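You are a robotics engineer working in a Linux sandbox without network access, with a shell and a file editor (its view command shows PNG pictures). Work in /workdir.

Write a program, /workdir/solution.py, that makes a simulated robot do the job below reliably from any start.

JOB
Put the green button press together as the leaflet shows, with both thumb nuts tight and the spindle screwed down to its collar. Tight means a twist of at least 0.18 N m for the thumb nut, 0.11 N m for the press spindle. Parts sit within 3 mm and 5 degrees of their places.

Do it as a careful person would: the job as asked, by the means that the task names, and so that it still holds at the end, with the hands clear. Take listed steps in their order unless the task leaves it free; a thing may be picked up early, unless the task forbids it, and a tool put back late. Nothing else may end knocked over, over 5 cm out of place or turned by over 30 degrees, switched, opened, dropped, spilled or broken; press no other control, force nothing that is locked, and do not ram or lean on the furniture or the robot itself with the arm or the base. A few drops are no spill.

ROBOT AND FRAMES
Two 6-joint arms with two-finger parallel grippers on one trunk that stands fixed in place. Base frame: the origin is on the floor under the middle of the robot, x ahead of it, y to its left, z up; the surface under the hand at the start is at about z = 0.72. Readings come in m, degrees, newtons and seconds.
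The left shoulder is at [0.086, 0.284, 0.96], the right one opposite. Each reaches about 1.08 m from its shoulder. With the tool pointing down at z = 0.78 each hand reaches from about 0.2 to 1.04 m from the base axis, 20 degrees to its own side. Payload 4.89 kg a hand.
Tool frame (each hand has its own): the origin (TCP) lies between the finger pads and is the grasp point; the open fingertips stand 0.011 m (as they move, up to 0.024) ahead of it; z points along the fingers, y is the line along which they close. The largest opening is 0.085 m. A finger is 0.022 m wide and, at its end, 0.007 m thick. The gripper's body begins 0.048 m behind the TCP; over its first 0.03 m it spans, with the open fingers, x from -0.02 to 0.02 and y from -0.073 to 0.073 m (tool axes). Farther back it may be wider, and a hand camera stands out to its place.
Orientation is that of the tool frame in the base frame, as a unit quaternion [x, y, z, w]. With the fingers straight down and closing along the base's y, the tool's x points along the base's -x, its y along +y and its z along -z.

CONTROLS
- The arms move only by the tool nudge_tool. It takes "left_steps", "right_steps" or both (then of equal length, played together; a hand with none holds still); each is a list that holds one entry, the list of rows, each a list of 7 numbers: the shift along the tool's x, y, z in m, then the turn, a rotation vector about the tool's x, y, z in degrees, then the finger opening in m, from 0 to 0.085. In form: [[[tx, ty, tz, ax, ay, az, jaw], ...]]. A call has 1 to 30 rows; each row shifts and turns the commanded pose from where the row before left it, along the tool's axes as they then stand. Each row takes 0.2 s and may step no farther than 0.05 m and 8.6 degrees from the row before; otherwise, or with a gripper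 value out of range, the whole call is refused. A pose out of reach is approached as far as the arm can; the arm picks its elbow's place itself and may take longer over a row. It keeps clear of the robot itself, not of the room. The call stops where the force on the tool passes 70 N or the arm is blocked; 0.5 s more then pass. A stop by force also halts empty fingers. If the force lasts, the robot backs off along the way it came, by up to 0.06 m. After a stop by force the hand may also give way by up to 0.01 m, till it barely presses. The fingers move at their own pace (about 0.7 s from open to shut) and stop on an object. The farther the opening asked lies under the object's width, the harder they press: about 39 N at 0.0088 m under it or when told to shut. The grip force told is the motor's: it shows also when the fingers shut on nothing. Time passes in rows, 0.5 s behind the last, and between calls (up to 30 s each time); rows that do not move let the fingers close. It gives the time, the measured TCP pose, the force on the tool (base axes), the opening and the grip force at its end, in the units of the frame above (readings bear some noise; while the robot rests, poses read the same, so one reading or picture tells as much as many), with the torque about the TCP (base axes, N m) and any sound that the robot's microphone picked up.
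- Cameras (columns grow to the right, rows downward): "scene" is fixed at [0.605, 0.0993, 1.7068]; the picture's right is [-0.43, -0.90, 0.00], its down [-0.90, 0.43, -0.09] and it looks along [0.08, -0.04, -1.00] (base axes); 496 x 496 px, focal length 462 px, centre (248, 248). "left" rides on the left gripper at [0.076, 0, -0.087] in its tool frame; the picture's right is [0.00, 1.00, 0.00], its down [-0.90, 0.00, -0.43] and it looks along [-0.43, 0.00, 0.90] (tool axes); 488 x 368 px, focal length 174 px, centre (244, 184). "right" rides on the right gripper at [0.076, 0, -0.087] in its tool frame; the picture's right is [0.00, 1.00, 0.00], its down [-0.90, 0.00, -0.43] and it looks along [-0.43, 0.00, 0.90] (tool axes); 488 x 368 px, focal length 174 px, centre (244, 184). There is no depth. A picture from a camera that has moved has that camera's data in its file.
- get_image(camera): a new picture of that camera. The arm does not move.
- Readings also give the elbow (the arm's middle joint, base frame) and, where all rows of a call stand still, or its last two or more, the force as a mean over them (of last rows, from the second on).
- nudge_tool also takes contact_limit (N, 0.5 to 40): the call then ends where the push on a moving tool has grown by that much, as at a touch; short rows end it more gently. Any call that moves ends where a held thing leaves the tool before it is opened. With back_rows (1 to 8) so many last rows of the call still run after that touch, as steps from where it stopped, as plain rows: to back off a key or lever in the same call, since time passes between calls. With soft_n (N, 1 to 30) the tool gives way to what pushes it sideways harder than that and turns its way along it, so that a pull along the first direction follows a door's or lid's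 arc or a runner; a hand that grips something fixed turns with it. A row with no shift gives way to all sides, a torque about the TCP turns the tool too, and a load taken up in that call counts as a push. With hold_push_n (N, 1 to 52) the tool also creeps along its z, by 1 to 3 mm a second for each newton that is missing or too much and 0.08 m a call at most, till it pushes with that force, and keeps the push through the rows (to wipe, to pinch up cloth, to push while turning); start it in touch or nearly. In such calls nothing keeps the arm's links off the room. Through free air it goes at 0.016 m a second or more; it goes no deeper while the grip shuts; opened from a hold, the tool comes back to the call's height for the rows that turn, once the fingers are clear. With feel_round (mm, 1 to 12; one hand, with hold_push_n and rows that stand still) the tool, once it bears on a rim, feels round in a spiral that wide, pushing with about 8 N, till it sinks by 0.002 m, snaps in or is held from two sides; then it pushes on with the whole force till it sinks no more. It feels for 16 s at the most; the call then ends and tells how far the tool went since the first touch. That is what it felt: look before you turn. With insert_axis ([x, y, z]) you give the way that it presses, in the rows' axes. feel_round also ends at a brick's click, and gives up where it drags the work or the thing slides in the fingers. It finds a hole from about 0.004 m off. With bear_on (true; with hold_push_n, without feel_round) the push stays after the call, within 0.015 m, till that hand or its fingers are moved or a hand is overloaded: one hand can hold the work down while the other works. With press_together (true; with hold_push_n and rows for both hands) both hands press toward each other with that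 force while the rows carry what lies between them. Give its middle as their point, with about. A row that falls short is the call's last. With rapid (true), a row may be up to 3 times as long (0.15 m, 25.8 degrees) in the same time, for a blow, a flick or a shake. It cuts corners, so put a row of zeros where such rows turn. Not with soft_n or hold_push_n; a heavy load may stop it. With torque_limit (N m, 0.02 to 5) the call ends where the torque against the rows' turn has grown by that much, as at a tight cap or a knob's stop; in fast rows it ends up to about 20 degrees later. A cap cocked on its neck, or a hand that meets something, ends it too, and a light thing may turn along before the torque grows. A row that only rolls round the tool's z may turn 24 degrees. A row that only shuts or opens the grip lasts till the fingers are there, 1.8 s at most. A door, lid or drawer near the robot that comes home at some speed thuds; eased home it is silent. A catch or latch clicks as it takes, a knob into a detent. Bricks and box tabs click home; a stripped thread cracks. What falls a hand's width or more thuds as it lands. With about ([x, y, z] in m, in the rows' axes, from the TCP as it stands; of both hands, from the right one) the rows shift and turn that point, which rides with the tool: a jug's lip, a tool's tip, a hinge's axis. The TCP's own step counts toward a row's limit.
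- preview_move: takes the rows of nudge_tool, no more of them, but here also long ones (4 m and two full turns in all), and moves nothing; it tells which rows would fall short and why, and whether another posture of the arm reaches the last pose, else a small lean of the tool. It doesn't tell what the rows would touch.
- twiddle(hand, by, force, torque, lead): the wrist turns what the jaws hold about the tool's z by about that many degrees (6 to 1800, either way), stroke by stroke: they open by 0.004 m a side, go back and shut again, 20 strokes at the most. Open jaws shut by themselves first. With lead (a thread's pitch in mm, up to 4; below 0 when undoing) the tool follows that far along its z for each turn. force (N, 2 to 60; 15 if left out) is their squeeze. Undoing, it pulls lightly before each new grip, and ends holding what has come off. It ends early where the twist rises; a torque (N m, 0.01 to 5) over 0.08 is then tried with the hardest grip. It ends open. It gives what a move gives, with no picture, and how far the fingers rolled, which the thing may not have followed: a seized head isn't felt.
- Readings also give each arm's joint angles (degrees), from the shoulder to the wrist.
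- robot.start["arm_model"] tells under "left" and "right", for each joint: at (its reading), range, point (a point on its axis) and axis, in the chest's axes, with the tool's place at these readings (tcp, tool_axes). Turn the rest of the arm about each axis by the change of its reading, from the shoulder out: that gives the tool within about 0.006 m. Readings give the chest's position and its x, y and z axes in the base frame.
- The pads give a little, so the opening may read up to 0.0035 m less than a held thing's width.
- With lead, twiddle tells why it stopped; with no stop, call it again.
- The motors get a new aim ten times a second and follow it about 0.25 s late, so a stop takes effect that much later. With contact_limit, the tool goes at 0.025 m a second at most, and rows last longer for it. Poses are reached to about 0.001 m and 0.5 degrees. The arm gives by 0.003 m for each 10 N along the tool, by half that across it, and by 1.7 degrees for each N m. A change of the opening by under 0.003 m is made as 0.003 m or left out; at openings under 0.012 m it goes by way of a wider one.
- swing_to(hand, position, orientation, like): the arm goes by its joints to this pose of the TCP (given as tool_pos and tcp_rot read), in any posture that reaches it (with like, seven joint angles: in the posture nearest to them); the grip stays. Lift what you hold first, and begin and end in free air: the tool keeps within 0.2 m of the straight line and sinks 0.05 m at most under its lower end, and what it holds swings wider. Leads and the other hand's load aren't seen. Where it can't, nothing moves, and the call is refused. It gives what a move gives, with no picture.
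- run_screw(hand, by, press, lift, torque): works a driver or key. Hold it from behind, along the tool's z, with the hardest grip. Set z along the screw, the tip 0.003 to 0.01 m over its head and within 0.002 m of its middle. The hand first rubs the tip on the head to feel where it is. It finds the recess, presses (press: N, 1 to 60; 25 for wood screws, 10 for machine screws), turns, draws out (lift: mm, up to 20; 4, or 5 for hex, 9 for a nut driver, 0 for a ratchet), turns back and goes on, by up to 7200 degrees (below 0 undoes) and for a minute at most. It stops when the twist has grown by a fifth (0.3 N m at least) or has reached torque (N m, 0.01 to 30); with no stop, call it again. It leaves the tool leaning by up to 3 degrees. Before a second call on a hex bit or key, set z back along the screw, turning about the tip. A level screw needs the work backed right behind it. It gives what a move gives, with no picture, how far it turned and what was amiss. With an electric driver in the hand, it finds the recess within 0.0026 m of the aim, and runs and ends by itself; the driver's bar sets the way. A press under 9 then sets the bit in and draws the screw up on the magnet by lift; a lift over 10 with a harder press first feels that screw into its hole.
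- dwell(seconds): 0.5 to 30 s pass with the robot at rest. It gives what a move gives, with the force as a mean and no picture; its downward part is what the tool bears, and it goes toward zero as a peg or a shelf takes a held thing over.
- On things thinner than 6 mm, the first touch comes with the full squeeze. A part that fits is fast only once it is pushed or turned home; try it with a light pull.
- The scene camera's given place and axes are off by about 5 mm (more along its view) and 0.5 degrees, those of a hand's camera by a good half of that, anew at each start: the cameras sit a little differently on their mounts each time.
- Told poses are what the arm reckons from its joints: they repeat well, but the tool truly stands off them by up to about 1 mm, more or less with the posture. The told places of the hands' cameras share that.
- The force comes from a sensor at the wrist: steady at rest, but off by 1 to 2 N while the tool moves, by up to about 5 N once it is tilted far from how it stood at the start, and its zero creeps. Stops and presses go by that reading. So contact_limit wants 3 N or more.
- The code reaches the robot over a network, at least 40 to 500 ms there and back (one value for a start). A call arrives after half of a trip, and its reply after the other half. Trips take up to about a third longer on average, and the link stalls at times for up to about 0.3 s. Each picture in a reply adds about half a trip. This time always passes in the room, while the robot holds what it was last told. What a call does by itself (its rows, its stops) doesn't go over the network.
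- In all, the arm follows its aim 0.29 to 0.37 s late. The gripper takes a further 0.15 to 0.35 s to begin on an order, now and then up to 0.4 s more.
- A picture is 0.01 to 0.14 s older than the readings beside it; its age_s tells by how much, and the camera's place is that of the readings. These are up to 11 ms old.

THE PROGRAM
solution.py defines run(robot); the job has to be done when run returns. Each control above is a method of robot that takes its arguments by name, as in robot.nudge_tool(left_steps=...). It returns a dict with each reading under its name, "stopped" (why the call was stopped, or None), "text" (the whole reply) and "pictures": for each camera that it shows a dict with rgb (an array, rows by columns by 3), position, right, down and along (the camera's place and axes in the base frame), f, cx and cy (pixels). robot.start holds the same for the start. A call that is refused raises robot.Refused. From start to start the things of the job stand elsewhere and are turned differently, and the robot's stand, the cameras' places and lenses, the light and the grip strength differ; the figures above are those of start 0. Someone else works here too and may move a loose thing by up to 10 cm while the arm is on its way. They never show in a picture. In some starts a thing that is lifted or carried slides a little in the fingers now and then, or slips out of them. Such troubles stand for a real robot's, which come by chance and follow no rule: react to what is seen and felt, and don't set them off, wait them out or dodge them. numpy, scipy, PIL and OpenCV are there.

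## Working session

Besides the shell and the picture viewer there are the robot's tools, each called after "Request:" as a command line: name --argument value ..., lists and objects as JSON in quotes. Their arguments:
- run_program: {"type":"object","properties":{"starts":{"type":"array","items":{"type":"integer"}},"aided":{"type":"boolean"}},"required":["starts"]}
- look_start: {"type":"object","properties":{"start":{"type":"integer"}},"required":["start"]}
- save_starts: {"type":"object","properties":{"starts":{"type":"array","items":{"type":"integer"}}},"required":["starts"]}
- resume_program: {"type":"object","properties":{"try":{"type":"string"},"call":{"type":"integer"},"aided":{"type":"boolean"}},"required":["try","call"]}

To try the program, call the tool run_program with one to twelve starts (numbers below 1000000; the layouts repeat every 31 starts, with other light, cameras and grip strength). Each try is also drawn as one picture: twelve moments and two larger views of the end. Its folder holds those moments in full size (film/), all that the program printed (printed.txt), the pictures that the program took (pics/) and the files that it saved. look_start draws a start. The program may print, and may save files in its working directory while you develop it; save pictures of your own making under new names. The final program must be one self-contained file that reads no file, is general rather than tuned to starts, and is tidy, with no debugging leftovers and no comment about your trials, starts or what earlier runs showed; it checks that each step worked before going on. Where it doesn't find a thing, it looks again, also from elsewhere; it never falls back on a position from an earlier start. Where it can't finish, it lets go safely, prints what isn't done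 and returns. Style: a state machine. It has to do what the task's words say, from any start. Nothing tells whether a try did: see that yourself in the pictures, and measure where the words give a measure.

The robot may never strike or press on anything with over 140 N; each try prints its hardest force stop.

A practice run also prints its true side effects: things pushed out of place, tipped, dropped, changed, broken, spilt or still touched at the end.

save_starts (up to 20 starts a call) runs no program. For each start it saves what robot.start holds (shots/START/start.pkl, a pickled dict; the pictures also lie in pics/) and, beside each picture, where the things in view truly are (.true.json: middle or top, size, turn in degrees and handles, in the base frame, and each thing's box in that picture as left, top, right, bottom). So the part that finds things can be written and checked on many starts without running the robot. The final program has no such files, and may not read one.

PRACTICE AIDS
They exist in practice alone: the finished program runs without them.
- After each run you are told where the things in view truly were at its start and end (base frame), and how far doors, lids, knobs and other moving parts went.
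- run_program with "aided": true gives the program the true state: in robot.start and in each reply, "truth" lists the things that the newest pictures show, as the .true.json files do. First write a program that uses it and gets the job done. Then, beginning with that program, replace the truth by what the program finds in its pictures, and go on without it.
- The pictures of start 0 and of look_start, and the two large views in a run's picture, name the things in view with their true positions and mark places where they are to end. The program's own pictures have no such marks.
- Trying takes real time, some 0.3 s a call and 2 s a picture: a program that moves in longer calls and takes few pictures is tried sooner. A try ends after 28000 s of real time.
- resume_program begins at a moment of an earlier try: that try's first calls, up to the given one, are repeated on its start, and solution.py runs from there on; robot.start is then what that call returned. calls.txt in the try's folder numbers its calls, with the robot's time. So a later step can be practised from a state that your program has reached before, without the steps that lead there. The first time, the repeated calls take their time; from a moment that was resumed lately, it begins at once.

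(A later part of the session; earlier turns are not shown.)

```bash
cd /workdir && cat dev/p3_motion.py dev/p4_plan.py
```

```text
# ---------------------------------------------------------------- moving

class Trouble(Exception):
    """A step did not work out; the job looks again and takes it up anew."""


class Hand:
    """One arm with its gripper and camera. Goals are poses of the TCP in the base frame."""
    LINKS, SIDESTEP, WRIST, TOOL = 0.817, 0.127, 0.1, 0.242

    def __init__(self, robot, readings, side):
        self.robot, self.readings, self.side = robot, readings, side
        self.sign = 1 if side == "left" else -1
        self.shoulder = np.add(readings["chest position"], readings["arm_model"][side]["point"][0])
        self.mount = Mount()
        self.aim, self.jaw = self.pose, OPEN
        self.load, self.span = None, 0.0
        self.rest = Pose((0.42, self.sign * 0.45, TABLE + 0.3), tool_axes(0))

    def reading(self, name):
        return self.readings[f"{self.side}_{name}"]

    @property
    def pose(self):
        return Pose(self.reading("tool_pos"), Rotation.from_quat(self.reading("tcp_rot")).as_matrix())

    def call(self, control, **arguments):
        reply = getattr(self.robot, control)(**arguments)
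        self.readings.update(reply)
        return reply

    def bearing(self, pose):
        """The heading of the arm's plane."""
        to_wrist = pose.p - self.TOOL * pose.R[:, 2] - self.shoulder
        return heading(to_wrist) + self.sign * math.degrees(math.asin(self.SIDESTEP / max(gap(to_wrist, (0, 0)), 0.2)))

    def posture(self, pose):
        """How much farther the arm could stretch at the pose, and how far its wrist is rolled."""
        bearing = math.radians(self.bearing(pose))
        ahead = np.array([math.cos(bearing), math.sin(bearing), 0])
        fingers = pose.R[:, 2]
        link = (fingers @ ahead) * Z - fingers[2] * ahead
        if np.linalg.norm(link) < 0.4 or fingers @ ahead < -0.7:
            return -1.0, 180.0
        link /= np.linalg.norm(link)
        wrist = pose.p - self.TOOL * fingers - self.WRIST * link
        if wrist[2] < TABLE + 0.11:
            return -1.0, 180.0
        arm = wrist - self.shoulder
        roll = math.degrees(math.acos(np.clip(-link @ pose.R[:, 0], -1, 1)))
        return self.LINKS - math.hypot(arm @ ahead, arm[2]), roll

    def between(self, start, goal, step, swing=7.5):
        """Poses on the straight way to the goal; the wrist rolls the way round that its range allows."""
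        ends = []
        for pose in (start, goal):
            tilt = Rotation.align_vectors([pose.R[:, 2]], [-Z])[0]
            bearing = self.bearing(pose)
            yaw = bearing + wrap(heading(-tilt.inv().apply(pose.R[:, 0])) - bearing)
            ends.append(np.r_[pose.p, tilt.as_rotvec(degrees=True), yaw])
        change = ends[1] - ends[0]
        angle = np.linalg.norm(change[3:6]) + abs(change[6])
        count = max(1, math.ceil(max(np.linalg.norm(change[:3]) / step, angle / swing)))
        return [Pose(v[:3], Rotation.from_rotvec(v[3:6], degrees=True).as_matrix() @ tool_axes(v[6]))
                for v in np.linspace(*ends, count + 1)[1:]]

    def play(self, poses, **options):
        """Runs through the poses, one row each; returns why it was stopped, or None."""
        for first in range(0, len(poses), 30):
            rows, aim = [], self.aim
            for pose in poses[first:first + 30]:
                row = aim.inverse() @ pose
                shift, swing = row.p.round(4), Rotation.from_matrix(row.R).as_rotvec(degrees=True).round(2)
                rows.append([*map(float, shift), *map(float, swing), self.jaw])
                aim = aim @ Pose(shift, Rotation.from_rotvec(swing, degrees=True).as_matrix())
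            stopped = self.call("nudge_tool", **{f"{self.side}_steps": [rows]}, **options)["stopped"]
            if not (stopped or "hold_push_n" in options) and np.linalg.norm(self.pose.p - aim.p) > 0.012:
                stopped = "the arm fell short"
            if stopped and "row's line" in stopped:
                self.aim = aim.at_height(self.pose.p[2])
            else:
                self.aim = self.pose if stopped or "hold_push_n" in options else aim
            if self.load and not self.holds():
                part, self.load = self.load.shape, None
                raise Trouble(f"the {part.name} slipped out of the fingers")
            if stopped:
                return stopped
        return None

    def way(self, *goals, step=0.045):
        poses = [self.aim]
        for goal in goals:
            poses += self.between(poses[-1], goal, step)
        return poses[1:]

    def move(self, *goals):
        """Goes through free air."""
        stopped = self.play(self.way(*goals) + [goals[-1]] * 2)
        if stopped:
            raise Trouble(f"the {self.side} arm was stopped: {stopped}")

    def lower(self, z, force):
        """Goes slowly straight down to a height, or till it touches; tells how far above it the tool stands."""
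        self.play(self.way(self.aim.at_height(z), step=0.01), contact_limit=force)
        return self.pose.p[2] - z

    def settle_at(self, goal, within=0.0006):
        """Goes to the goal and trims off what the arm's reading says is left."""
        self.move(goal)
        for _ in range(2):
            pose = self.pose
            square = pose.angle_to(goal) < 0.55
            if square and gap(pose.p, goal.p) < within and abs(pose.p[2] - goal.p[2]) < 0.001:
                break
            self.aim = Pose(pose.p, self.aim.R if square else pose.R)
            self.move(goal)

    def set_jaw(self, opening):
        self.jaw = float(np.clip(opening, 0, OPEN))
        self.play([self.aim])

    def holds(self):
        return -0.007 < self.reading("width") - self.span < 0.0025

    def close_on(self, part, width):
        self.span = width
        self.set_jaw(0)
        if not self.holds():
            raise Trouble(f"the jaws missed the {part.name}")

    def look(self):
        picture = self.call("get_image", camera=self.side)["pictures"][self.side]
        return View(picture, self.mount, self.pose, self.reading("width"))


# ---------------------------------------------------------------- planning

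Place = namedtuple("Place", "pose rise drop")
Reach = namedtuple("Reach", "cost tool part opening rise")
Transfer = namedtuple("Transfer", "cost hand grip pick put")
Stroke = namedtuple("Stroke", "cost hand grip yaw sweep")


class Planner:
    """Chooses hands and grips that reach, and that keep clear of the given things.

    A Place is a pose for a part, the upright way (rise) that leads to it, and how far it may drop there.
    A Reach is the tool's pose for a part's pose; a Stroke is a clockwise sweep that starts at yaw.
    """
    LIFT, PLAY, MARGIN, GRAZING = 0.06, 0.013, 0.001, -0.003

    def __init__(self, hands, things, fine=False, margin=MARGIN, top=0.0):
        self.hands, self.things, self.fine, self.margin = hands, things, fine, margin
        self.points = np.vstack([t.skin for t in things] + [np.zeros((1, 3))])
        self.walls = [t for t in things if t.shape is LEAFLET]
        self.ceiling = 0.02 + max([TABLE + BASE.height, top]
                                  + [t.skin[:, 2].max() for t in things if t.shape is not LEAFLET])

    def strain(self, hand, reach):
        """What it costs the arm to work there; endless where it can't."""
        tilt = reach.tool.tilt(-Z)
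        if tilt > 80 or any(gap(reach.tool.p, h.rest.p) < 0.3 for h in self.hands if h is not hand):
            return math.inf
        slack, roll = hand.posture(reach.tool.shifted(reach.rise * Z))
        slack = min(slack, hand.posture(reach.tool)[0])
        if slack < (0.0025 if self.fine else 0.006) or roll > 163:
            return math.inf
        return tilt / 60 + (tilt / 60) ** 2 + 20 * max(0, 0.025 - slack) - 0.5 * slack + 0.2 + 0.4 * (roll / 180) ** 2

    def crowding(self, reach, near):
        """What it costs to come close to other things on the way down; endless within the margin."""
        body = gripper(round(reach.opening, 3))
        room = math.inf
        for share in (0, 0.15, 0.3, 0.45, 0.7, 1):
            room = min(room, body.room(reach.tool.shifted(share * reach.rise * Z), near))
            if room < self.margin:
                return math.inf
        return 120 * max(0, 0.007 - room)

    def near(self, point):
        return self.points[np.linalg.norm(self.points[:, :2] - point[:2], axis=1) < 0.33]

    def best(self, hand, reaches, bound=math.inf):
        best, near = None, self.near(reaches[0].part.p)
        for reach in sorted((r._replace(cost=r.cost + self.strain(hand, r)) for r in reaches), key=lambda r: r.cost):
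            if reach.cost >= bound:
                break
            cost = reach.cost + self.crowding(reach, near)
            if cost < bound:
                best, bound = reach._replace(cost=cost), cost
        return best

    def pick(self, hand, grip, thing):
        """A plate may be taken askew, if it has room to swing square as the jaws close."""
        part, reaches = thing.shape, []
        skews = [0] if part.round else [0, 15, -15, 30, -30]
        for spin, skew in itertools.product(part.spins(self.fine), skews):
            pose = thing.pose @ spin
            pose = pose.turned(turn(pose.R @ Z, skew), (pose @ grip.pose).p)
            slant = math.radians(abs(skew))
            opening = grip.width / math.cos(slant) + 2 * PAD * math.tan(slant) + self.PLAY
            reaches.append(Reach(abs(skew) / 15, pose @ grip.pose, pose, opening, self.LIFT))
        best = self.best(hand, reaches)
        if best and best.opening > grip.width + self.PLAY + 1e-6:
            if any(Thing(part, best.part).overlaps(t, -0.003) for t in self.things):
                return self.best(hand, reaches[::len(skews)])
        return best

    def picks(self, thing):
        """All ways to take the thing up, the best first."""
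        picks = []
        for grip, hand in itertools.product(thing.shape.grips(self.fine), self.hands):
            pick = self.pick(hand, grip, thing)
            if pick:
                picks.append(Transfer(grip.cost + pick.cost, hand, grip, pick, None))
        return sorted(picks, key=lambda p: p.cost)

    def put(self, hand, grip, part, place, bound=math.inf):
        reaches, opening = [], max(grip.width, part.width) + self.PLAY
        for spin, drop in itertools.product(part.spins(self.fine), np.linspace(0, place.drop, 4 if place.drop else 1)):
            pose = (place.pose @ spin).shifted(drop * Z)
            reaches.append(Reach(20 * drop, pose @ grip.pose, pose, opening, place.rise - drop))
        return self.best(hand, reaches, bound)

    def transfer(self, picks, part, place):
        """The best of the picks for bringing the part to the place."""
        best, bound = None, math.inf
        for pick in picks:
            put = pick.cost < bound and self.put(pick.hand, pick.grip, part, place, bound - pick.cost)
            if put:
                bound = pick.cost + put.cost
                best = pick._replace(cost=bound, put=put)
        return best

    def stroke(self, thing):
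        """The best way to turn a nut or knob: the hand leans only where it could not reach otherwise."""
        part, strokes = thing.shape, []
        near = self.near(thing.pose.p)
        for lean in (0, 8, 16, 24, 32, 40):
            for hand, grip in itertools.product(self.hands, [part.grip(*part.holds[0, :2], a) for a in (lean, -lean)]):
                costs = []
                for yaw in range(0, -360, -15):
                    pose = Pose(thing.pose.p, turn(Z, yaw))
                    reach = Reach(0, pose @ grip, pose, part.width + self.PLAY, 0.02)
                    cost = self.strain(hand, reach)
                    costs.append(cost + self.crowding(reach, near) if cost < math.inf else cost)
                strokes += [Stroke(max((costs * 2)[k:k + 1 + sweep // 15]) + 120 / sweep, hand, grip, -15 * k, sweep)
                            for k in range(24) for sweep in (60, 120, 180)]
        best = min(strokes, key=lambda s: s.cost)
        return best if best.cost < math.inf else None

    def free_places(self, part, rest, bench):
        """Roomy places on the table before the press, for the part in that rest."""
        taken = cKDTree(self.points[:, :2])
        spots = list(itertools.product(np.arange(-0.25, -0.12, 0.02), np.arange(-0.14, 0.15, 0.02), [0]))
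        for yaw in (180, 135, 225, 90, 270)[:len(part.yaws(rest))]:
            poses = [bench @ Pose(spot, turn(Z, yaw)) @ rest for spot in spots]
            rooms = [min(0.1, taken.query(pose(part.skin[::7])[:, :2])[0].min()) - 0.05 * gap(spot, (-0.19, 0))
                     for pose, spot in zip(poses, spots)]
            if max(rooms) > 0.005:
                yield Place(poses[np.argmax(rooms)], self.LIFT, 0)

    def down_to(self, hand, tool):
        """The pose as near to this one as the open hand can come from above, with room to spare."""
        pose = self.aloft(hand, tool)
        while pose.p[2] > tool.p[2] + 0.005:
            lower = pose.shifted(-0.01 * Z)
            if gripper(OPEN).room(lower, self.near(lower.p)) < 0.02 or hand.posture(lower)[0] < 0.005:
                break
            pose = lower
        return pose

    def aloft(self, hand, tool):
        """The pose raised over all that stands on the table, and drawn back into reach and off the leaflets."""
        body = np.vstack([gripper(0.03).corners, gripper(OPEN).corners] + ([hand.load.skin] if hand.load else []))
        tool = tool.shifted(max(0, self.ceiling - tool(body)[:, 2].min()) * Z)
        back = -turn(Z, heading(tool.p - hand.shoulder))[:, 0]
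        for pose in (tool.shifted(back * d) for d in np.arange(0, 0.3, 0.004)):
            if hand.posture(pose)[0] > 0.005 and all(
                    w.shape.solids[0].depth_outside(w.pose.inverse()(pose(body))).min() > 0.02 for w in self.walls):
                return pose
        return tool

    def route(self, hand, goal):
        """Waypoints from where the hand is, up and across to above the goal."""
        start = self.aloft(hand, hand.aim)
        return [start] + [self.aloft(hand, p) for p in hand.between(start, self.aloft(hand, goal), 0.04, 7)]
```

```bash
cd /workdir && cat dev/p5_job.py
```

```text
# ---------------------------------------------------------------- the job

class Step:
    """Where a part goes: along the base, and the heights (mm) of its underside.

    It meets the press at entry and is home at home. A threaded part is set down at start and then turned
    down at pitch till it takes the twist, and snug degrees more. A plain part may be let go up to drop
    above its home.
    """

    def __init__(self, part, along, entry, home, drop=0, start=None, pitch=0, twist=0, snug=0, host=None):
        self.part, self.host, self.twist, self.snug = part, host, twist, snug
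        self.along, self.entry, self.home, self.drop, self.pitch = np.array([along, entry, home, drop, pitch]) / 1000
        self.start = self.home if start is None else start / 1000


STEPS = [Step(LOWER_DIE, 0, 22, 12),
         Step(RING, 0, 46, 36, host=LOWER_DIE),
         *[Step(SPRING, x, 135.5, 22, drop=12) for x in POSTS],
         Step(RAM, 0, 135.5, 74, drop=30),
         Step(UPPER_DIE, 0, 86, 62, drop=6, host=RAM),
         Step(BRIDGE, 0, 135.5, 112),
         *[Step(NUT, x, 135.5, 128, start=134.5, pitch=1.25, twist=0.21, snug=45) for x in POSTS],
         Step(SPINDLE, 0, 132, 98, start=110, pitch=3, twist=0.2, host=BRIDGE)]

FIRST_LOOKS = [(0.72, 0.19, -20, 12), (0.6, 0.1, 0, 0), (0.8, 0.3, -40, 15), (0.5, 0.3, 0, 0)]
SURVEY = [(-0.14, 0.17, 0, 0), (0.07, 0.19, 0, 15), (0, 0.01, -90, 0), (-0.01, 0, 50, 0)]
WIDER_SURVEY = [(-0.26, 0.05, 90, 0), (-0.26, 0.02, -90, 0), (-0.28, 0.25, -60, 0), (-0.1, 0.3, 0, 0),
                (0.12, 0.3, 0, 25), (0.12, 0.08, 0, 25), (0, 0.15, 90, 0)]
THREE_SIDES = [(-110, 0), (0, 15), (110, 0)]
IN_HAND = np.array([2e-3, 2e-4, 2e-3, 0.005, 0.06, 0.005])
ON_PRESS = np.array([1.5e-3, 1.5e-3, 2e-4, 0.02, 0.02, 0.02])
DISHED = 0.032


class Job:
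    """The state machine. Each state is a method that returns the next state, or None at the end."""

    def __init__(self, robot):
        self.robot, readings = robot, dict(robot.start)
        self.hands = [Hand(robot, readings, side) for side in ("left", "right")]
        self.hand = self.hands[0]
        self.views = [View(robot.start["pictures"][h.side], h.mount, h.pose, OPEN) for h in self.hands]
        self.base, self.bench = None, None
        self.fixtures, self.loose, self.mounted, self.leads = [], [], [], []
        self.thing, self.plan = None, None
        self.direct, self.placed, self.tight = True, False, False
        self.setbacks, self.margin, self.dished = 0, Planner.MARGIN, DISHED

    def run(self):
        state = self.find_base
        while state:
            try:
                state = state()
            except (Trouble, self.robot.Refused) as trouble:
                self.note(trouble)
                state = None if state == self.give_up else self.recover
            if state and self.setbacks > 18:
                state, self.setbacks = self.give_up, 0

    def note(self, setback, weight=1):
        print(f"Setback: {setback}.")
        self.setbacks += weight

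    # What is known, and moves that many states share.

    @property
    def step(self):
        return STEPS[len(self.mounted)]

    def known(self, but=None):
        likely = [t for t in self.leads if t.match > 0.85 * t.shape.sure]
        return [t for t in [self.base, *self.fixtures, *self.mounted, *self.loose, *likely] if t and t is not but]

    def planner(self, but=None, **options):
        top = TABLE + self.step.start + self.step.part.height if self.placed else 0.0
        return Planner(self.hands, self.known(but), top=top, **options)

    def missing(self):
        parts = [step.part for step in STEPS[len(self.mounted):]]
        for thing in self.loose:
            parts.remove(thing.shape)
        return parts

    def seat(self, step, height):
        """The pose of a step's part at a height, centred on the part that takes it."""
        pose = self.base.pose @ Pose((step.along, 0, height))
        host = next((t for t in self.mounted if t.shape is step.host), None)
        return Pose((*host.pose.p[:2], pose.p[2]), pose.R) if host else pose

    def on_press(self):
        step = self.step
        return Place(self.seat(step, step.start), step.entry - step.start + 0.008, step.drop)

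    def places_for(self, thing, planner):
        """Where it would help to bring the thing, the best first, and whether that is its seat."""
        if thing.rest == 0:
            yield self.on_press(), True
        for k, rest in enumerate(thing.shape.rests[:thing.rest + 1]):
            for place in planner.free_places(thing.shape, rest, self.bench):
                if k < thing.rest or gap(place.pose.p, thing.pose.p) > 0.04:
                    yield place, False

    def forget(self, thing):
        self.loose = [t for t in self.loose if t is not thing]
        self.fixtures = [t for t in self.fixtures if t is not thing]

    def use(self, hand):
        """Makes room for a hand by parking the other one."""
        for other in self.hands:
            if other is not hand:
                self.park(other)
        self.hand = hand

    def park(self, hand):
        if gap(hand.aim.p, hand.rest.p) > 0.01:
            hand.move(*self.planner().route(hand, hand.rest))

    def look_from(self, pose):
        hand = self.hand
        if not hand.load:
            hand.jaw = OPEN
        hand.move(*self.planner().route(hand, pose))
        return hand.look()

    def look_round(self, spots):
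        """Pictures from both hands, at spots (ahead, aside, yaw, lean) about the base."""
        views = []
        for hand in sorted(self.hands, key=lambda h: h is not self.hand):
            self.use(hand)
            views += [self.look_from(self.bench @ Pose((ahead, hand.sign * aside, 0.19),
                                                       tool_axes(hand.sign * yaw, lean)))
                      for ahead, aside, yaw, lean in spots]
        return views

    def look_aside(self, pose):
        """Pictures from beside a pose and from over it."""
        back, side = (turn(Z, heading(pose.R[:, 1]) + a)[:, 0] for a in (-90, 0))
        side *= math.copysign(1, side @ (self.hand.shoulder - pose.p))
        return [self.look_from(pose.shifted(0.04 * back + 0.06 * side)), self.look_from(pose)]

    def look_about(self):
        """Pictures to three sides from where the hand is."""
        middle = self.hand.pose.at_height(TABLE + 0.18).p
        bearing = heading(middle - self.hand.shoulder)
        return [self.look_from(Pose(middle, tool_axes(bearing + yaw, lean))) for yaw, lean in THREE_SIDES]

    def follow_press(self, views):
        """Finds the base anew, near where it was, and takes the mounted parts along."""
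        held = [Thing(self.hand.load.shape, v.tool @ self.hand.load.pose) for v in views if self.hand.load]
        if held:
            views = [v.without([t]) for v, t in zip(views, held)]
        base = fit(BASE, self.base.pose, views, self.known(self.base), reaches=(5, 3, 2, 1.5, 1.5))
        if base.match < 0.4:
            base = max([base] + search([BASE], views, [], self.base.pose.p, 0.13, blur=1.0), key=lambda t: t.match)
            if base.match < 0.3:
                raise Trouble("the base is not where it was")
            if base.pose.angle_to(self.base.pose) > 90:
                base.pose = base.pose @ Pose(R=turn(Z, 180))
        shift = base.pose @ self.base.pose.inverse()
        for thing in self.mounted:
            thing.pose = shift @ thing.pose
        self.base.pose, self.base.match = base.pose, base.match

    def find_on_press(self, views):
        """The likeliest pose of the step's part on the press: home, above it, or cocked."""
        step = self.step
        fits = [fit(step.part, self.seat(step, height), views, self.known(), ON_PRESS)
                for height in np.arange(step.home, step.entry + 0.002, 0.004)]
        seen = max(fits, key=lambda t: t.match + 0.1 * (t is fits[0]))
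        return seen if self.tight else or_propped(seen, views, self.known())

    def take_stock(self, views, middle, radius):
        """Checks what stands on the table against new pictures, and looks in them for what is missing."""
        self.leads = []
        for thing in self.loose + [t for t in self.fixtures if t.shape is BLOCK]:
            near = showing(views, thing.middle, self.known(thing))[:4]
            if len(near) > 1 and gap(thing.middle, middle) < radius:
                seen = fit(thing.shape, thing.pose, near, self.known(thing), reaches=(4, 3, 2, 1.5, 1.5))
                if seen.match > 0.7 * thing.shape.sure:
                    thing.pose = seen.pose
                else:
                    self.forget(thing)
        if not any(t.shape is BLOCK for t in self.fixtures):
            self.fixtures += search([BLOCK], views, self.known(), middle, radius)
        found = {part: strays(part, views, self.known(), middle, radius) for part in dict.fromkeys(self.missing())}
        for part in sorted(found, key=lambda p: -max([t.match for t in found[p]], default=0)):
            self.leads += strays(part, views, self.known(), middle, radius) if self.leads else found[part]

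    def see_hold(self, view):
        """Looks whether the part has slid in the fingers, and if so how it is held now."""
        load = self.hand.load
        seen = fit(load.shape, load.pose, [view.from_tool()], freedom=IN_HAND, reaches=(6, 4, 2, 1.5, 1.5))
        if seen.match < 0.8 * load.shape.sure:
            raise Trouble(f"the {load.shape.name} has shifted in the fingers")
        if np.linalg.norm(seen.middle - load.middle) > 0.0025 or seen.pose.angle_to(load.pose) > 3.5:
            load.pose = seen.pose

    def back_off(self, height):
        """Straight up, as far as the arm reaches."""
        hand = self.hand
        poses = [hand.aim.shifted(h * Z) for h in np.arange(height, 0, -0.005)]
        hand.move(next((p for p in poses if hand.posture(p)[0] > 0.002), hand.aim))

    def let_go(self, opening, rise):
        self.hand.load = None
        self.hand.set_jaw(opening)
        self.back_off(rise)

    # The states.

    def find_base(self):
        for x, y, yaw, lean in FIRST_LOOKS:
            for hand in self.hands:
                hand.move(Pose((x, hand.sign * max(y, 0.19), TABLE + 0.31), tool_axes(hand.sign * yaw, lean)))
                self.views.append(hand.look())
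            self.base = first_sight(BASE, self.views, (0.75, 0), 0.33)
            if self.base:
                self.bench = Pose(self.base.pose.p, turn(Z, wrap(heading(self.base.pose.R[:, 1]), 180)))
                self.fixtures = search([LEAFLET] * 2, self.views, [], self.bench.p, 0.7, cell=0.005)
                return self.survey
        print("The press base was not found.")
        return self.give_up

    def survey(self):
        views = self.look_round(SURVEY)
        calibrate([self.base], views)
        if fit(BASE, self.base.pose, views).match < 0.5:
            self.base, self.views = None, views
            raise Trouble("what was taken for the base is not it")
        self.fixtures = search([LEAFLET] * 2, self.views + views, [self.base], self.bench.p, 0.7, cell=0.005)
        found = search([BLOCK] + self.missing(), self.views[2:] + views, self.known(), self.bench.p, 0.42)
        calibrate([self.base] + [t for t in found if t.match > 0.65], views, reaches=(2, 1.5, 1.5))
        self.fixtures += [t for t in found if t.shape is BLOCK]
        self.loose = [t for t in found if t.shape is not BLOCK]
        return self.choose

    def seek(self):
        """Looks for the missing parts all over the table."""
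        self.note(f"the {self.step.part.name} is missing", 3)
        views = self.look_round(SURVEY + WIDER_SURVEY)
        self.follow_press(views)
        self.take_stock(views, self.bench.p, 0.5)
        if any(t.shape is self.step.part for t in self.known() if t not in self.mounted):
            return self.choose
        near = showing(views, self.seat(self.step, self.step.entry).p, [])[:6]
        return self.check if self.find_on_press(near).match > 0.9 * self.step.part.sure else self.choose

    def examine(self):
        """Looks closely whether the part is at the likeliest place, and how it lies there."""
        part = self.step.part
        lead = next(t for t in self.leads if t.shape is part)
        self.leads.remove(lead)
        self.use(min(self.hands, key=lambda h: gap(h.shoulder, lead.middle) - 0.08 * (h is self.hand)))
        hand, known, views = self.hand, self.known(), []
        planner, hand.jaw = Planner(self.hands, known + [lead]), OPEN
        for yaw, lean in THREE_SIDES:
            axes = tool_axes(heading(lead.middle - hand.shoulder) + yaw, lean)
            pose = planner.down_to(hand, Pose(lead.middle + 0.055 * Z, axes))
            hand.move(*planner.route(hand, pose), pose)
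            views.append(hand.look())
        spot, rivals = np.r_[lead.middle[:2], lead.skin[:, 2].min()], [fit(part, lead.pose, views, known)]
        for other in dict.fromkeys(self.missing()):
            rivals += poses_at(other, spot, views, known) if part.round and other.round else []
        seen = max((t for t in rivals if t.clear_of(known)), key=lambda t: t.match, default=Thing(part, lead.pose))
        part, seen = seen.shape, or_propped(seen, views, known)
        if weakest_match(seen, views, known) < max(0.55, 0.8 - 0.04 * self.setbacks) * part.sure:
            self.setbacks += 1
            return self.choose
        if part in (LOWER_DIE, BRIDGE):
            seen.pose = self.right_way_round(seen, lead, views)
        self.loose.append(seen)
        self.leads = [t for t in self.leads if t.shape is not part]
        return self.choose

    def right_way_round(self, thing, before, views):
        """Tells top from bottom by the bridge's bush or the dish in the lower die; these show only from above."""
        part = thing.shape
        up, down = sorted([thing.pose, thing.pose @ part.flip], key=Pose.tilt)
        if up.tilt() > 25:
            return min(up, down, key=lambda pose: pose.tilt(before.pose.R[:, 2]))
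        if part is BRIDGE:
            up, down = (fit_propped(part, pose, views, self.known()) for pose in (up, down))
            return down.pose if down.match > up.match + 0.05 else up.pose
        uneven = unevenness(Thing(part, up), views)
        if uneven > self.dished:
            return up
        self.dished = min(DISHED, 1.6 * uneven)
        return down

    def choose(self):
        """Plans the next step: straight to the press, or else by way of a better place on the table."""
        if len(self.mounted) == len(STEPS):
            return self.finish
        things = [t for t in self.loose if t.shape is self.step.part]
        if not things:
            return self.examine if any(t.shape is self.step.part for t in self.leads) else self.seek
        tiers = (False, self.margin), (True, self.margin), (True, Planner.GRAZING)
        for (fine, margin), thing in itertools.product(tiers, things):
            picks = self.planner(thing, fine=fine, margin=margin).picks(thing)
            planner = self.planner(thing, fine=fine, margin=min(margin, Planner.MARGIN))
            for place, self.direct in self.places_for(thing, planner):
                self.thing, self.plan = thing, planner.transfer(picks, thing.shape, place)
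                if self.plan:
                    return self.approach
        self.note(f"no hand can take the {self.step.part.name} where it lies", 5)
        self.loose, self.leads = [t for t in self.loose if t not in things], things + self.leads
        return self.choose

    def approach(self):
        """Looks at the part from right above its grip: it may have been moved."""
        thing, pick = self.thing, self.plan.pick
        self.placed, self.tight = False, False
        self.use(self.plan.hand)
        hand, planner = self.hand, self.planner()
        over = pick.tool.shifted(pick.rise * Z)
        hand.jaw = OPEN if gripper(OPEN).room(over, planner.points) > 0.01 else pick.opening
        hand.move(*planner.route(hand, over), over)
        seen = fit(thing.shape, thing.pose, [hand.look()], self.known(thing), reaches=(4, 3, 2, 1.5, 1.5))
        if seen.match < 0.6 * thing.shape.sure:
            raise Trouble(f"the {thing.shape.name} is not where it was")
        shift = seen.pose @ thing.pose.inverse()
        thing.pose = seen.pose
        planner, tools = self.planner(thing, margin=-1), [shift @ pick.tool, pick.tool]
        picks = [pick._replace(tool=t, part=shift @ pick.part) for t in tools if gap(t.p, tools[0].p) < 0.005]
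        self.plan = self.plan._replace(pick=min(picks, key=lambda p: max(0.5, planner.crowding(p, planner.points))))
        return self.grasp

    def grasp(self):
        hand, thing, pick = self.hand, self.thing, self.plan.pick
        hand.jaw = pick.opening
        hand.settle_at(pick.tool.shifted(pick.rise * Z), within=0.001)
        if hand.lower(pick.tool.p[2], 8) > 0.002:
            self.margin += 0.002
            raise Trouble(f"something is in the way of the {thing.shape.name}")
        hand.close_on(thing.shape, self.plan.grip.width)
        self.margin = Planner.MARGIN
        held, centred = hand.pose.inverse() @ pick.part, self.plan.grip.pose.inverse()
        hand.load = Thing(thing.shape, Pose((held.p[0], centred.p[1], held.p[2]), centred.R))
        self.loose.remove(thing)
        self.back_off(pick.rise)
        return self.carry if self.direct else self.set_down

    def carry(self):
        """Brings the part over the press, and sees how both truly stand."""
        hand, load, put = self.hand, self.hand.load, self.plan.put
        views = self.look_aside(upright(put.tool, 40).shifted(put.rise * Z))
        self.see_hold(views[-1])
        self.follow_press(views)
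        grip = Grip(0, load.pose.inverse(), hand.span)
        put = self.planner(fine=True, margin=Planner.GRAZING).put(hand, grip, load.shape, self.on_press())
        if not put:
            raise Trouble(f"the {load.shape.name} cannot reach its seat as it is held")
        self.plan = self.plan._replace(put=put)
        return self.insert

    def insert(self):
        """Lowers the part into its seat, and feels round for the way in where it meets a rim."""
        hand, step, put = self.hand, self.step, self.plan.put
        over = put.tool.shifted(put.rise * Z)
        hand.move(*self.planner().route(hand, over))
        hand.settle_at(over)
        felt, left, enough = 0, math.inf, np.clip((step.entry - step.start - step.drop) / 2, 0.0025, 0.006)
        while left > enough:
            before, left = left, hand.lower(put.tool.p[2] - 0.002, 4) - 0.002
            if left > max(enough, before - 0.001):
                felt += 1
                if felt > 2:
                    raise Trouble(f"the {step.part.name} does not go in")
                hand.play([hand.aim] * 2, hold_push_n=8, feel_round=4, insert_axis=[*map(float, -hand.aim.R[2])])
                left = hand.pose.p[2] - put.tool.p[2]
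        self.thing, self.placed = Thing(step.part, self.seat(step, step.start)), True
        self.let_go(put.opening, put.rise + 0.01)
        return self.tighten if step.pitch else self.check

    def tighten(self):
        """Turns a threaded part down stroke by stroke, till it takes the twist."""
        step, thing = self.step, self.thing
        self.loose.append(thing)
        stroke = self.planner(thing).stroke(thing)
        if not stroke:
            raise Trouble(f"no hand can turn the {step.part.name}")
        self.use(stroke.hand)
        hand, width = self.hand, step.part.width
        height = thing.pose.p[2] - TABLE

        def tool(angle, height):
            return Pose(self.seat(step, max(height, step.home)).p, turn(Z, stroke.yaw - angle)) @ stroke.grip

        self.follow_press(self.look_aside(tool(0, height + 0.03)))
        hand.jaw = width + Planner.PLAY
        hand.settle_at(tool(0, height + 0.03))
        if hand.lower(tool(0, height).p[2], 8) > 0.002:
            raise Trouble(f"something is in the way of the {step.part.name}")
        lead, slow = step.pitch / 360, False
        while height > step.home - 2.5 * step.pitch:
            hand.close_on(step.part, width)
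            angles = np.arange(1.5, 46, 1.5) if slow else np.arange(7.5, stroke.sweep + 1, 7.5)
            resists = hand.play([tool(a, height - lead * a) for a in angles], torque_limit=step.twist)
            turned = wrap(heading(tool(90, height).R[:, 1]) - heading(hand.aim.R[:, 1])) + 90
            height -= lead * turned
            if slow and resists and turned < 15:
                hand.play([tool(turned + a, height) for a in np.arange(1.5, step.snug + 1, 1.5)])
                break
            slow = bool(resists)
            hand.set_jaw(width + 0.008)
            hand.play([tool(a, height) for a in np.linspace(turned, 0, 2 + int(abs(turned) / 7.5))[1:]])
        else:
            raise Trouble(f"the {step.part.name} does not get tight")
        hand.set_jaw(width + 0.008)
        self.tight = True
        self.back_off(0.03)
        return self.check

    def check(self):
        """Looks whether the part is home, or else where on the press it stands."""
        step, hand = self.step, self.hand
        self.forget(self.thing)
        seat = self.seat(step, step.entry)
        views = self.look_aside(upright(Pose(seat.p + 0.04 * Z, hand.aim.R), 40))
        self.follow_press(views)
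        seen = self.find_on_press(views)
        if seen.match < 1.15 * step.part.sure:
            seen = max(seen, self.find_on_press(self.look_about()), key=lambda t: t.match)
        if seen.match < (0.85 if self.placed else 1.1) * step.part.sure:
            return self.look_near
        home = self.seat(step, step.home)
        sits = np.linalg.norm(seen.pose.p - home.p) < 0.0027 and seen.pose.tilt() < 4
        self.thing = seen
        if sits and (self.tight or not step.pitch):
            self.mounted.append(Thing(step.part, Pose((*seen.pose.p[:2], home.p[2]), home.R)))
            self.setbacks, self.placed, self.tight, self.thing = 0, False, False, None
            return self.choose
        self.note(f"the {step.part.name} is not home yet")
        if step.pitch and seen.pose.tilt() < 12:
            return self.tighten
        self.loose.append(seen)
        return self.choose

    def set_down(self):
        """Sets the part down on the table, to take it anew."""
        hand, load = self.hand, self.hand.load
        planner, grip = self.planner(fine=True, margin=0), Grip(0, load.pose.inverse(), hand.span)
        puts = (planner.put(hand, grip, load.shape, place)
                for rest in load.shape.rests for place in planner.free_places(load.shape, rest, self.bench))
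        put = next(filter(None, puts), None)
        if not put:
            raise Trouble(f"there is no room to set the {load.shape.name} down")
        hand.move(*planner.route(hand, put.tool), put.tool.shifted(0.025 * Z))
        hand.lower(put.tool.p[2] - 0.006, 5)
        self.leads.insert(0, Thing(load.shape, put.part, 1.0))
        self.setbacks += 1
        self.let_go(put.opening, put.rise)
        return self.examine

    def recover(self):
        """Gets the hand free, and looks for the part again."""
        hand = self.hand
        if not hand.load:
            hand.set_jaw(max(hand.reading("width"), self.step.part.width) + 0.008)
        self.back_off(0.06)
        if hand.load:
            return self.set_down
        if not self.base:
            return self.find_base
        self.forget(self.thing)
        return self.check if gap(hand.pose.p, self.base.pose.p) < 0.1 else self.look_near

    def look_near(self):
        """Looks for the part round the hand."""
        middle = self.hand.pose.p
        self.take_stock(self.look_about(), middle, 0.25)
        return self.choose

    def finish(self):
        for hand in self.hands:
            self.park(hand)
        print("The press is put together.")

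    def give_up(self):
        """Sets down what is held, and leaves the hands clear."""
        print("Not done:", ", ".join(step.part.name for step in STEPS[len(self.mounted):]))
        hand = self.hand
        if hand.load:
            hand.lower(TABLE, 5)
            self.let_go(OPEN, 0.06)
        for hand in self.hands:
            self.park(hand)


def run(robot):
    Job(robot).run()
```

```bash
cd /workdir && cat dev/build.sh dev/spy.py dev/brief.sh tmp/ed.py; ls runs | tail -30
```

```text
#!/bin/sh
cd /workdir/dev; cat p[0-9]_*.py > /workdir/tmp/clean.py; python3 -m pyflakes /workdir/tmp/clean.py 2>/dev/null
if [ "$1" = final ]; then cp /workdir/tmp/clean.py ../solution.py; else cat /workdir/tmp/clean.py spy.py $1 > ../solution.py; fi
python3 -m py_compile ../solution.py; wc -l /workdir/tmp/clean.py


# ---- development only: log of all calls
import pickle as _pickle, time as _time, traceback as _tb
_log = open('log.txt', 'w')
def _say(*a): print(*a, file=_log, flush=True)
def _v(x, k=1000): return '(' + ' '.join(f'{v*k:.1f}' for v in np.ravel(x)) + ')'
class _Spy:
    def __init__(s, robot):
        s.robot, s.start, s.Refused = robot, robot.start, robot.Refused
        s.last = dict(robot.start); s.f = open('log.pkl', 'wb'); s.n = 0
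        s.dump('start', {}, robot.start)
    def dump(s, name, kw, r):
        d = dict(s.last); d['pictures'] = {k: dict(p, rgb=cv2.imencode('.png', np.asarray(p['rgb']))[1]) for k, p in r.get('pictures', {}).items()}
        _pickle.dump((name, kw, d), s.f); s.f.flush()
    def __getattr__(s, name):
        def call(**kw):
            r = getattr(s.robot, name)(**kw); s.n += 1
            s.last.update(r); s.dump(name, kw, r)
            opts = {k: v for k, v in kw.items() if not k.endswith('_steps') and k != 'insert_axis'}
            if name != 'get_image':
                h = 'left' if 'left_steps' in kw or kw.get('hand') == 'left' else 'right'
                snd = [l for l in r['text'].split('\n') if 'sound' in l.lower() or 'heard' in l.lower()]
                _say(f"    {s.n} t{r['time_s']:.0f} {h[0]} {len(kw.get(h+'_steps', [[]])[0])} {opts or ''} p{_v(r[h+'_tool_pos'])} F{_v(r[h+'_contact_force'],1)} M{np.round(r[h+'_moment'],2).tolist()} w{r[h+'_width']*1000:.1f}", (r['stopped'] or '')[:110], *snd)
            return r
        return call
def _wrap(name):
    f = getattr(Job, name)
    def g(self):
        _say(f'== {name} call {self.robot.n} step {len(self.mounted)}' + (f' tilt {self.thing.pose.tilt():.0f} direct {self.direct} w{self.plan.grip.width*1000:.0f} lean {self.plan.pick.tool.tilt(-Z):.0f}/{self.plan.put.tool.tilt(-Z):.0f} cost {self.plan.cost:.1f}' if name == 'approach' and self.plan.put else ''))
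        _pickle.dump(('state', name, dict(n=self.robot.n, things=[(t.shape.name, t.pose.p, t.pose.R, t.match) for t in self.known()], mounts=[h.mount.error for h in self.hands],
            load=self.hand.load and (self.hand.load.shape.name, self.hand.load.pose.p, self.hand.load.pose.R), mounted=len(self.mounted))), self.robot.f)
        try: return f(self)
        except Exception as e:
            _say('!! ', name, repr(e)); raise
    g.__name__ = name; setattr(Job, name, g)
for _n in 'find_base survey seek examine choose approach grasp carry insert tighten check set_down look_near recover finish give_up'.split():
    if hasattr(Job, _n): _wrap(_n)
_fit = fit
def fit(shape, pose, views, *a, **k):
    t = _fit(shape, pose, views, *a, **k)
    import sys
    who = sys._getframe(1).f_code.co_name
    if who == '<listcomp>' or who == '<genexpr>': who = sys._getframe(2).f_code.co_name
    if who == "fit_propped": who = "search" if sys._getframe(2).f_code.co_name in ("strays", "<listcomp>") else "propped"
    if who not in ("search", "strays", "poses_at") and not (who == "find_on_press" and t.match < 0.3):
        _say(f'  fit[{who}] {shape.name} m{t.match:.2f} at{_v(t.middle)} d{_v(t.middle - pose(shape.height/2*Z))} r{_v(Rotation.from_matrix(t.pose.R @ pose.R.T).as_rotvec(degrees=True),1)}')
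    return t
_search = search
def search(shapes, *a, **k):
    f = _search(shapes, *a, **k)
    _say('  search', len(shapes), ' '.join(f'{t.shape.name}:{t.match:.2f}{_v(t.middle)}' for t in f))
    return f
_strays, _uneven = strays, unevenness
def strays(part, *a, **k):
    f = _strays(part, *a, **k)
    _say('  strays', part.name, ' '.join(f'{t.match:.2f}{_v(t.middle)}t{t.pose.tilt():.0f}' for t in f))
    return f
def unevenness(*a):
    u = _uneven(*a); _say(f'  uneven {u:.3f}'); return u
_run = run
def run(robot):
    try: _run(_Spy(robot))
    except Exception: _say(_tb.format_exc()); print(_tb.format_exc()[-600:])
#!/bin/sh
# brief.sh RUN FROM TO : states, fits and stops only
awk -v a=$2 -v b=$3 '/^    [0-9]+ t/{n=$1; if($0!~/stopped|heard|hold_push/) next} /^== /{n=$4} n>=a&&n<=b' /workdir/runs/$1/log.txt | grep -v 'follow_press\|== choose\|== grasp\|== recover' | sed "s/contact_limit/cl/; s/torque_limit/tl/; s/hold_push_n/hp/; s/ M\[[^]]*\]//; s/stopped in row/row/; s/: the force on the tool changed.*/ touch/; s/ ([a-z]* hand)//; s/^ *//; s/; the commanded pose is now the measured one//; s/\.[0-9]\([ )]\)/\1/g; s/ call / /" | cut -c1-${4:-170}
def sub(f,a,b):
    f='/workdir/dev/'+{0:'p0_head',1:'p1_shapes',2:'p2_vision',3:'p3_motion',4:'p4_plan',5:'p5_job'}[f]+'.py'
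    s=open(f).read(); assert s.count(a)==1,(f,s.count(a),a); open(f,'w').write(s.replace(a,b))
022_start165
022_start168
022_start170
022_start171
022_start178
022_start183
023_start226
023_start228
023_start230
023_start232
023_start234
023_start236
023_start237
023_start239
023_start240
023_start243
023_start245
023_start247
024_start217
024_start218
024_start219
024_start220
024_start221
024_start222
024_start223
024_start224
024_start225
024_start227
024_start234
024_start240
```

```bash
cd /workdir && dev/build.sh
```

```text
1546 /workdir/tmp/clean.py
```

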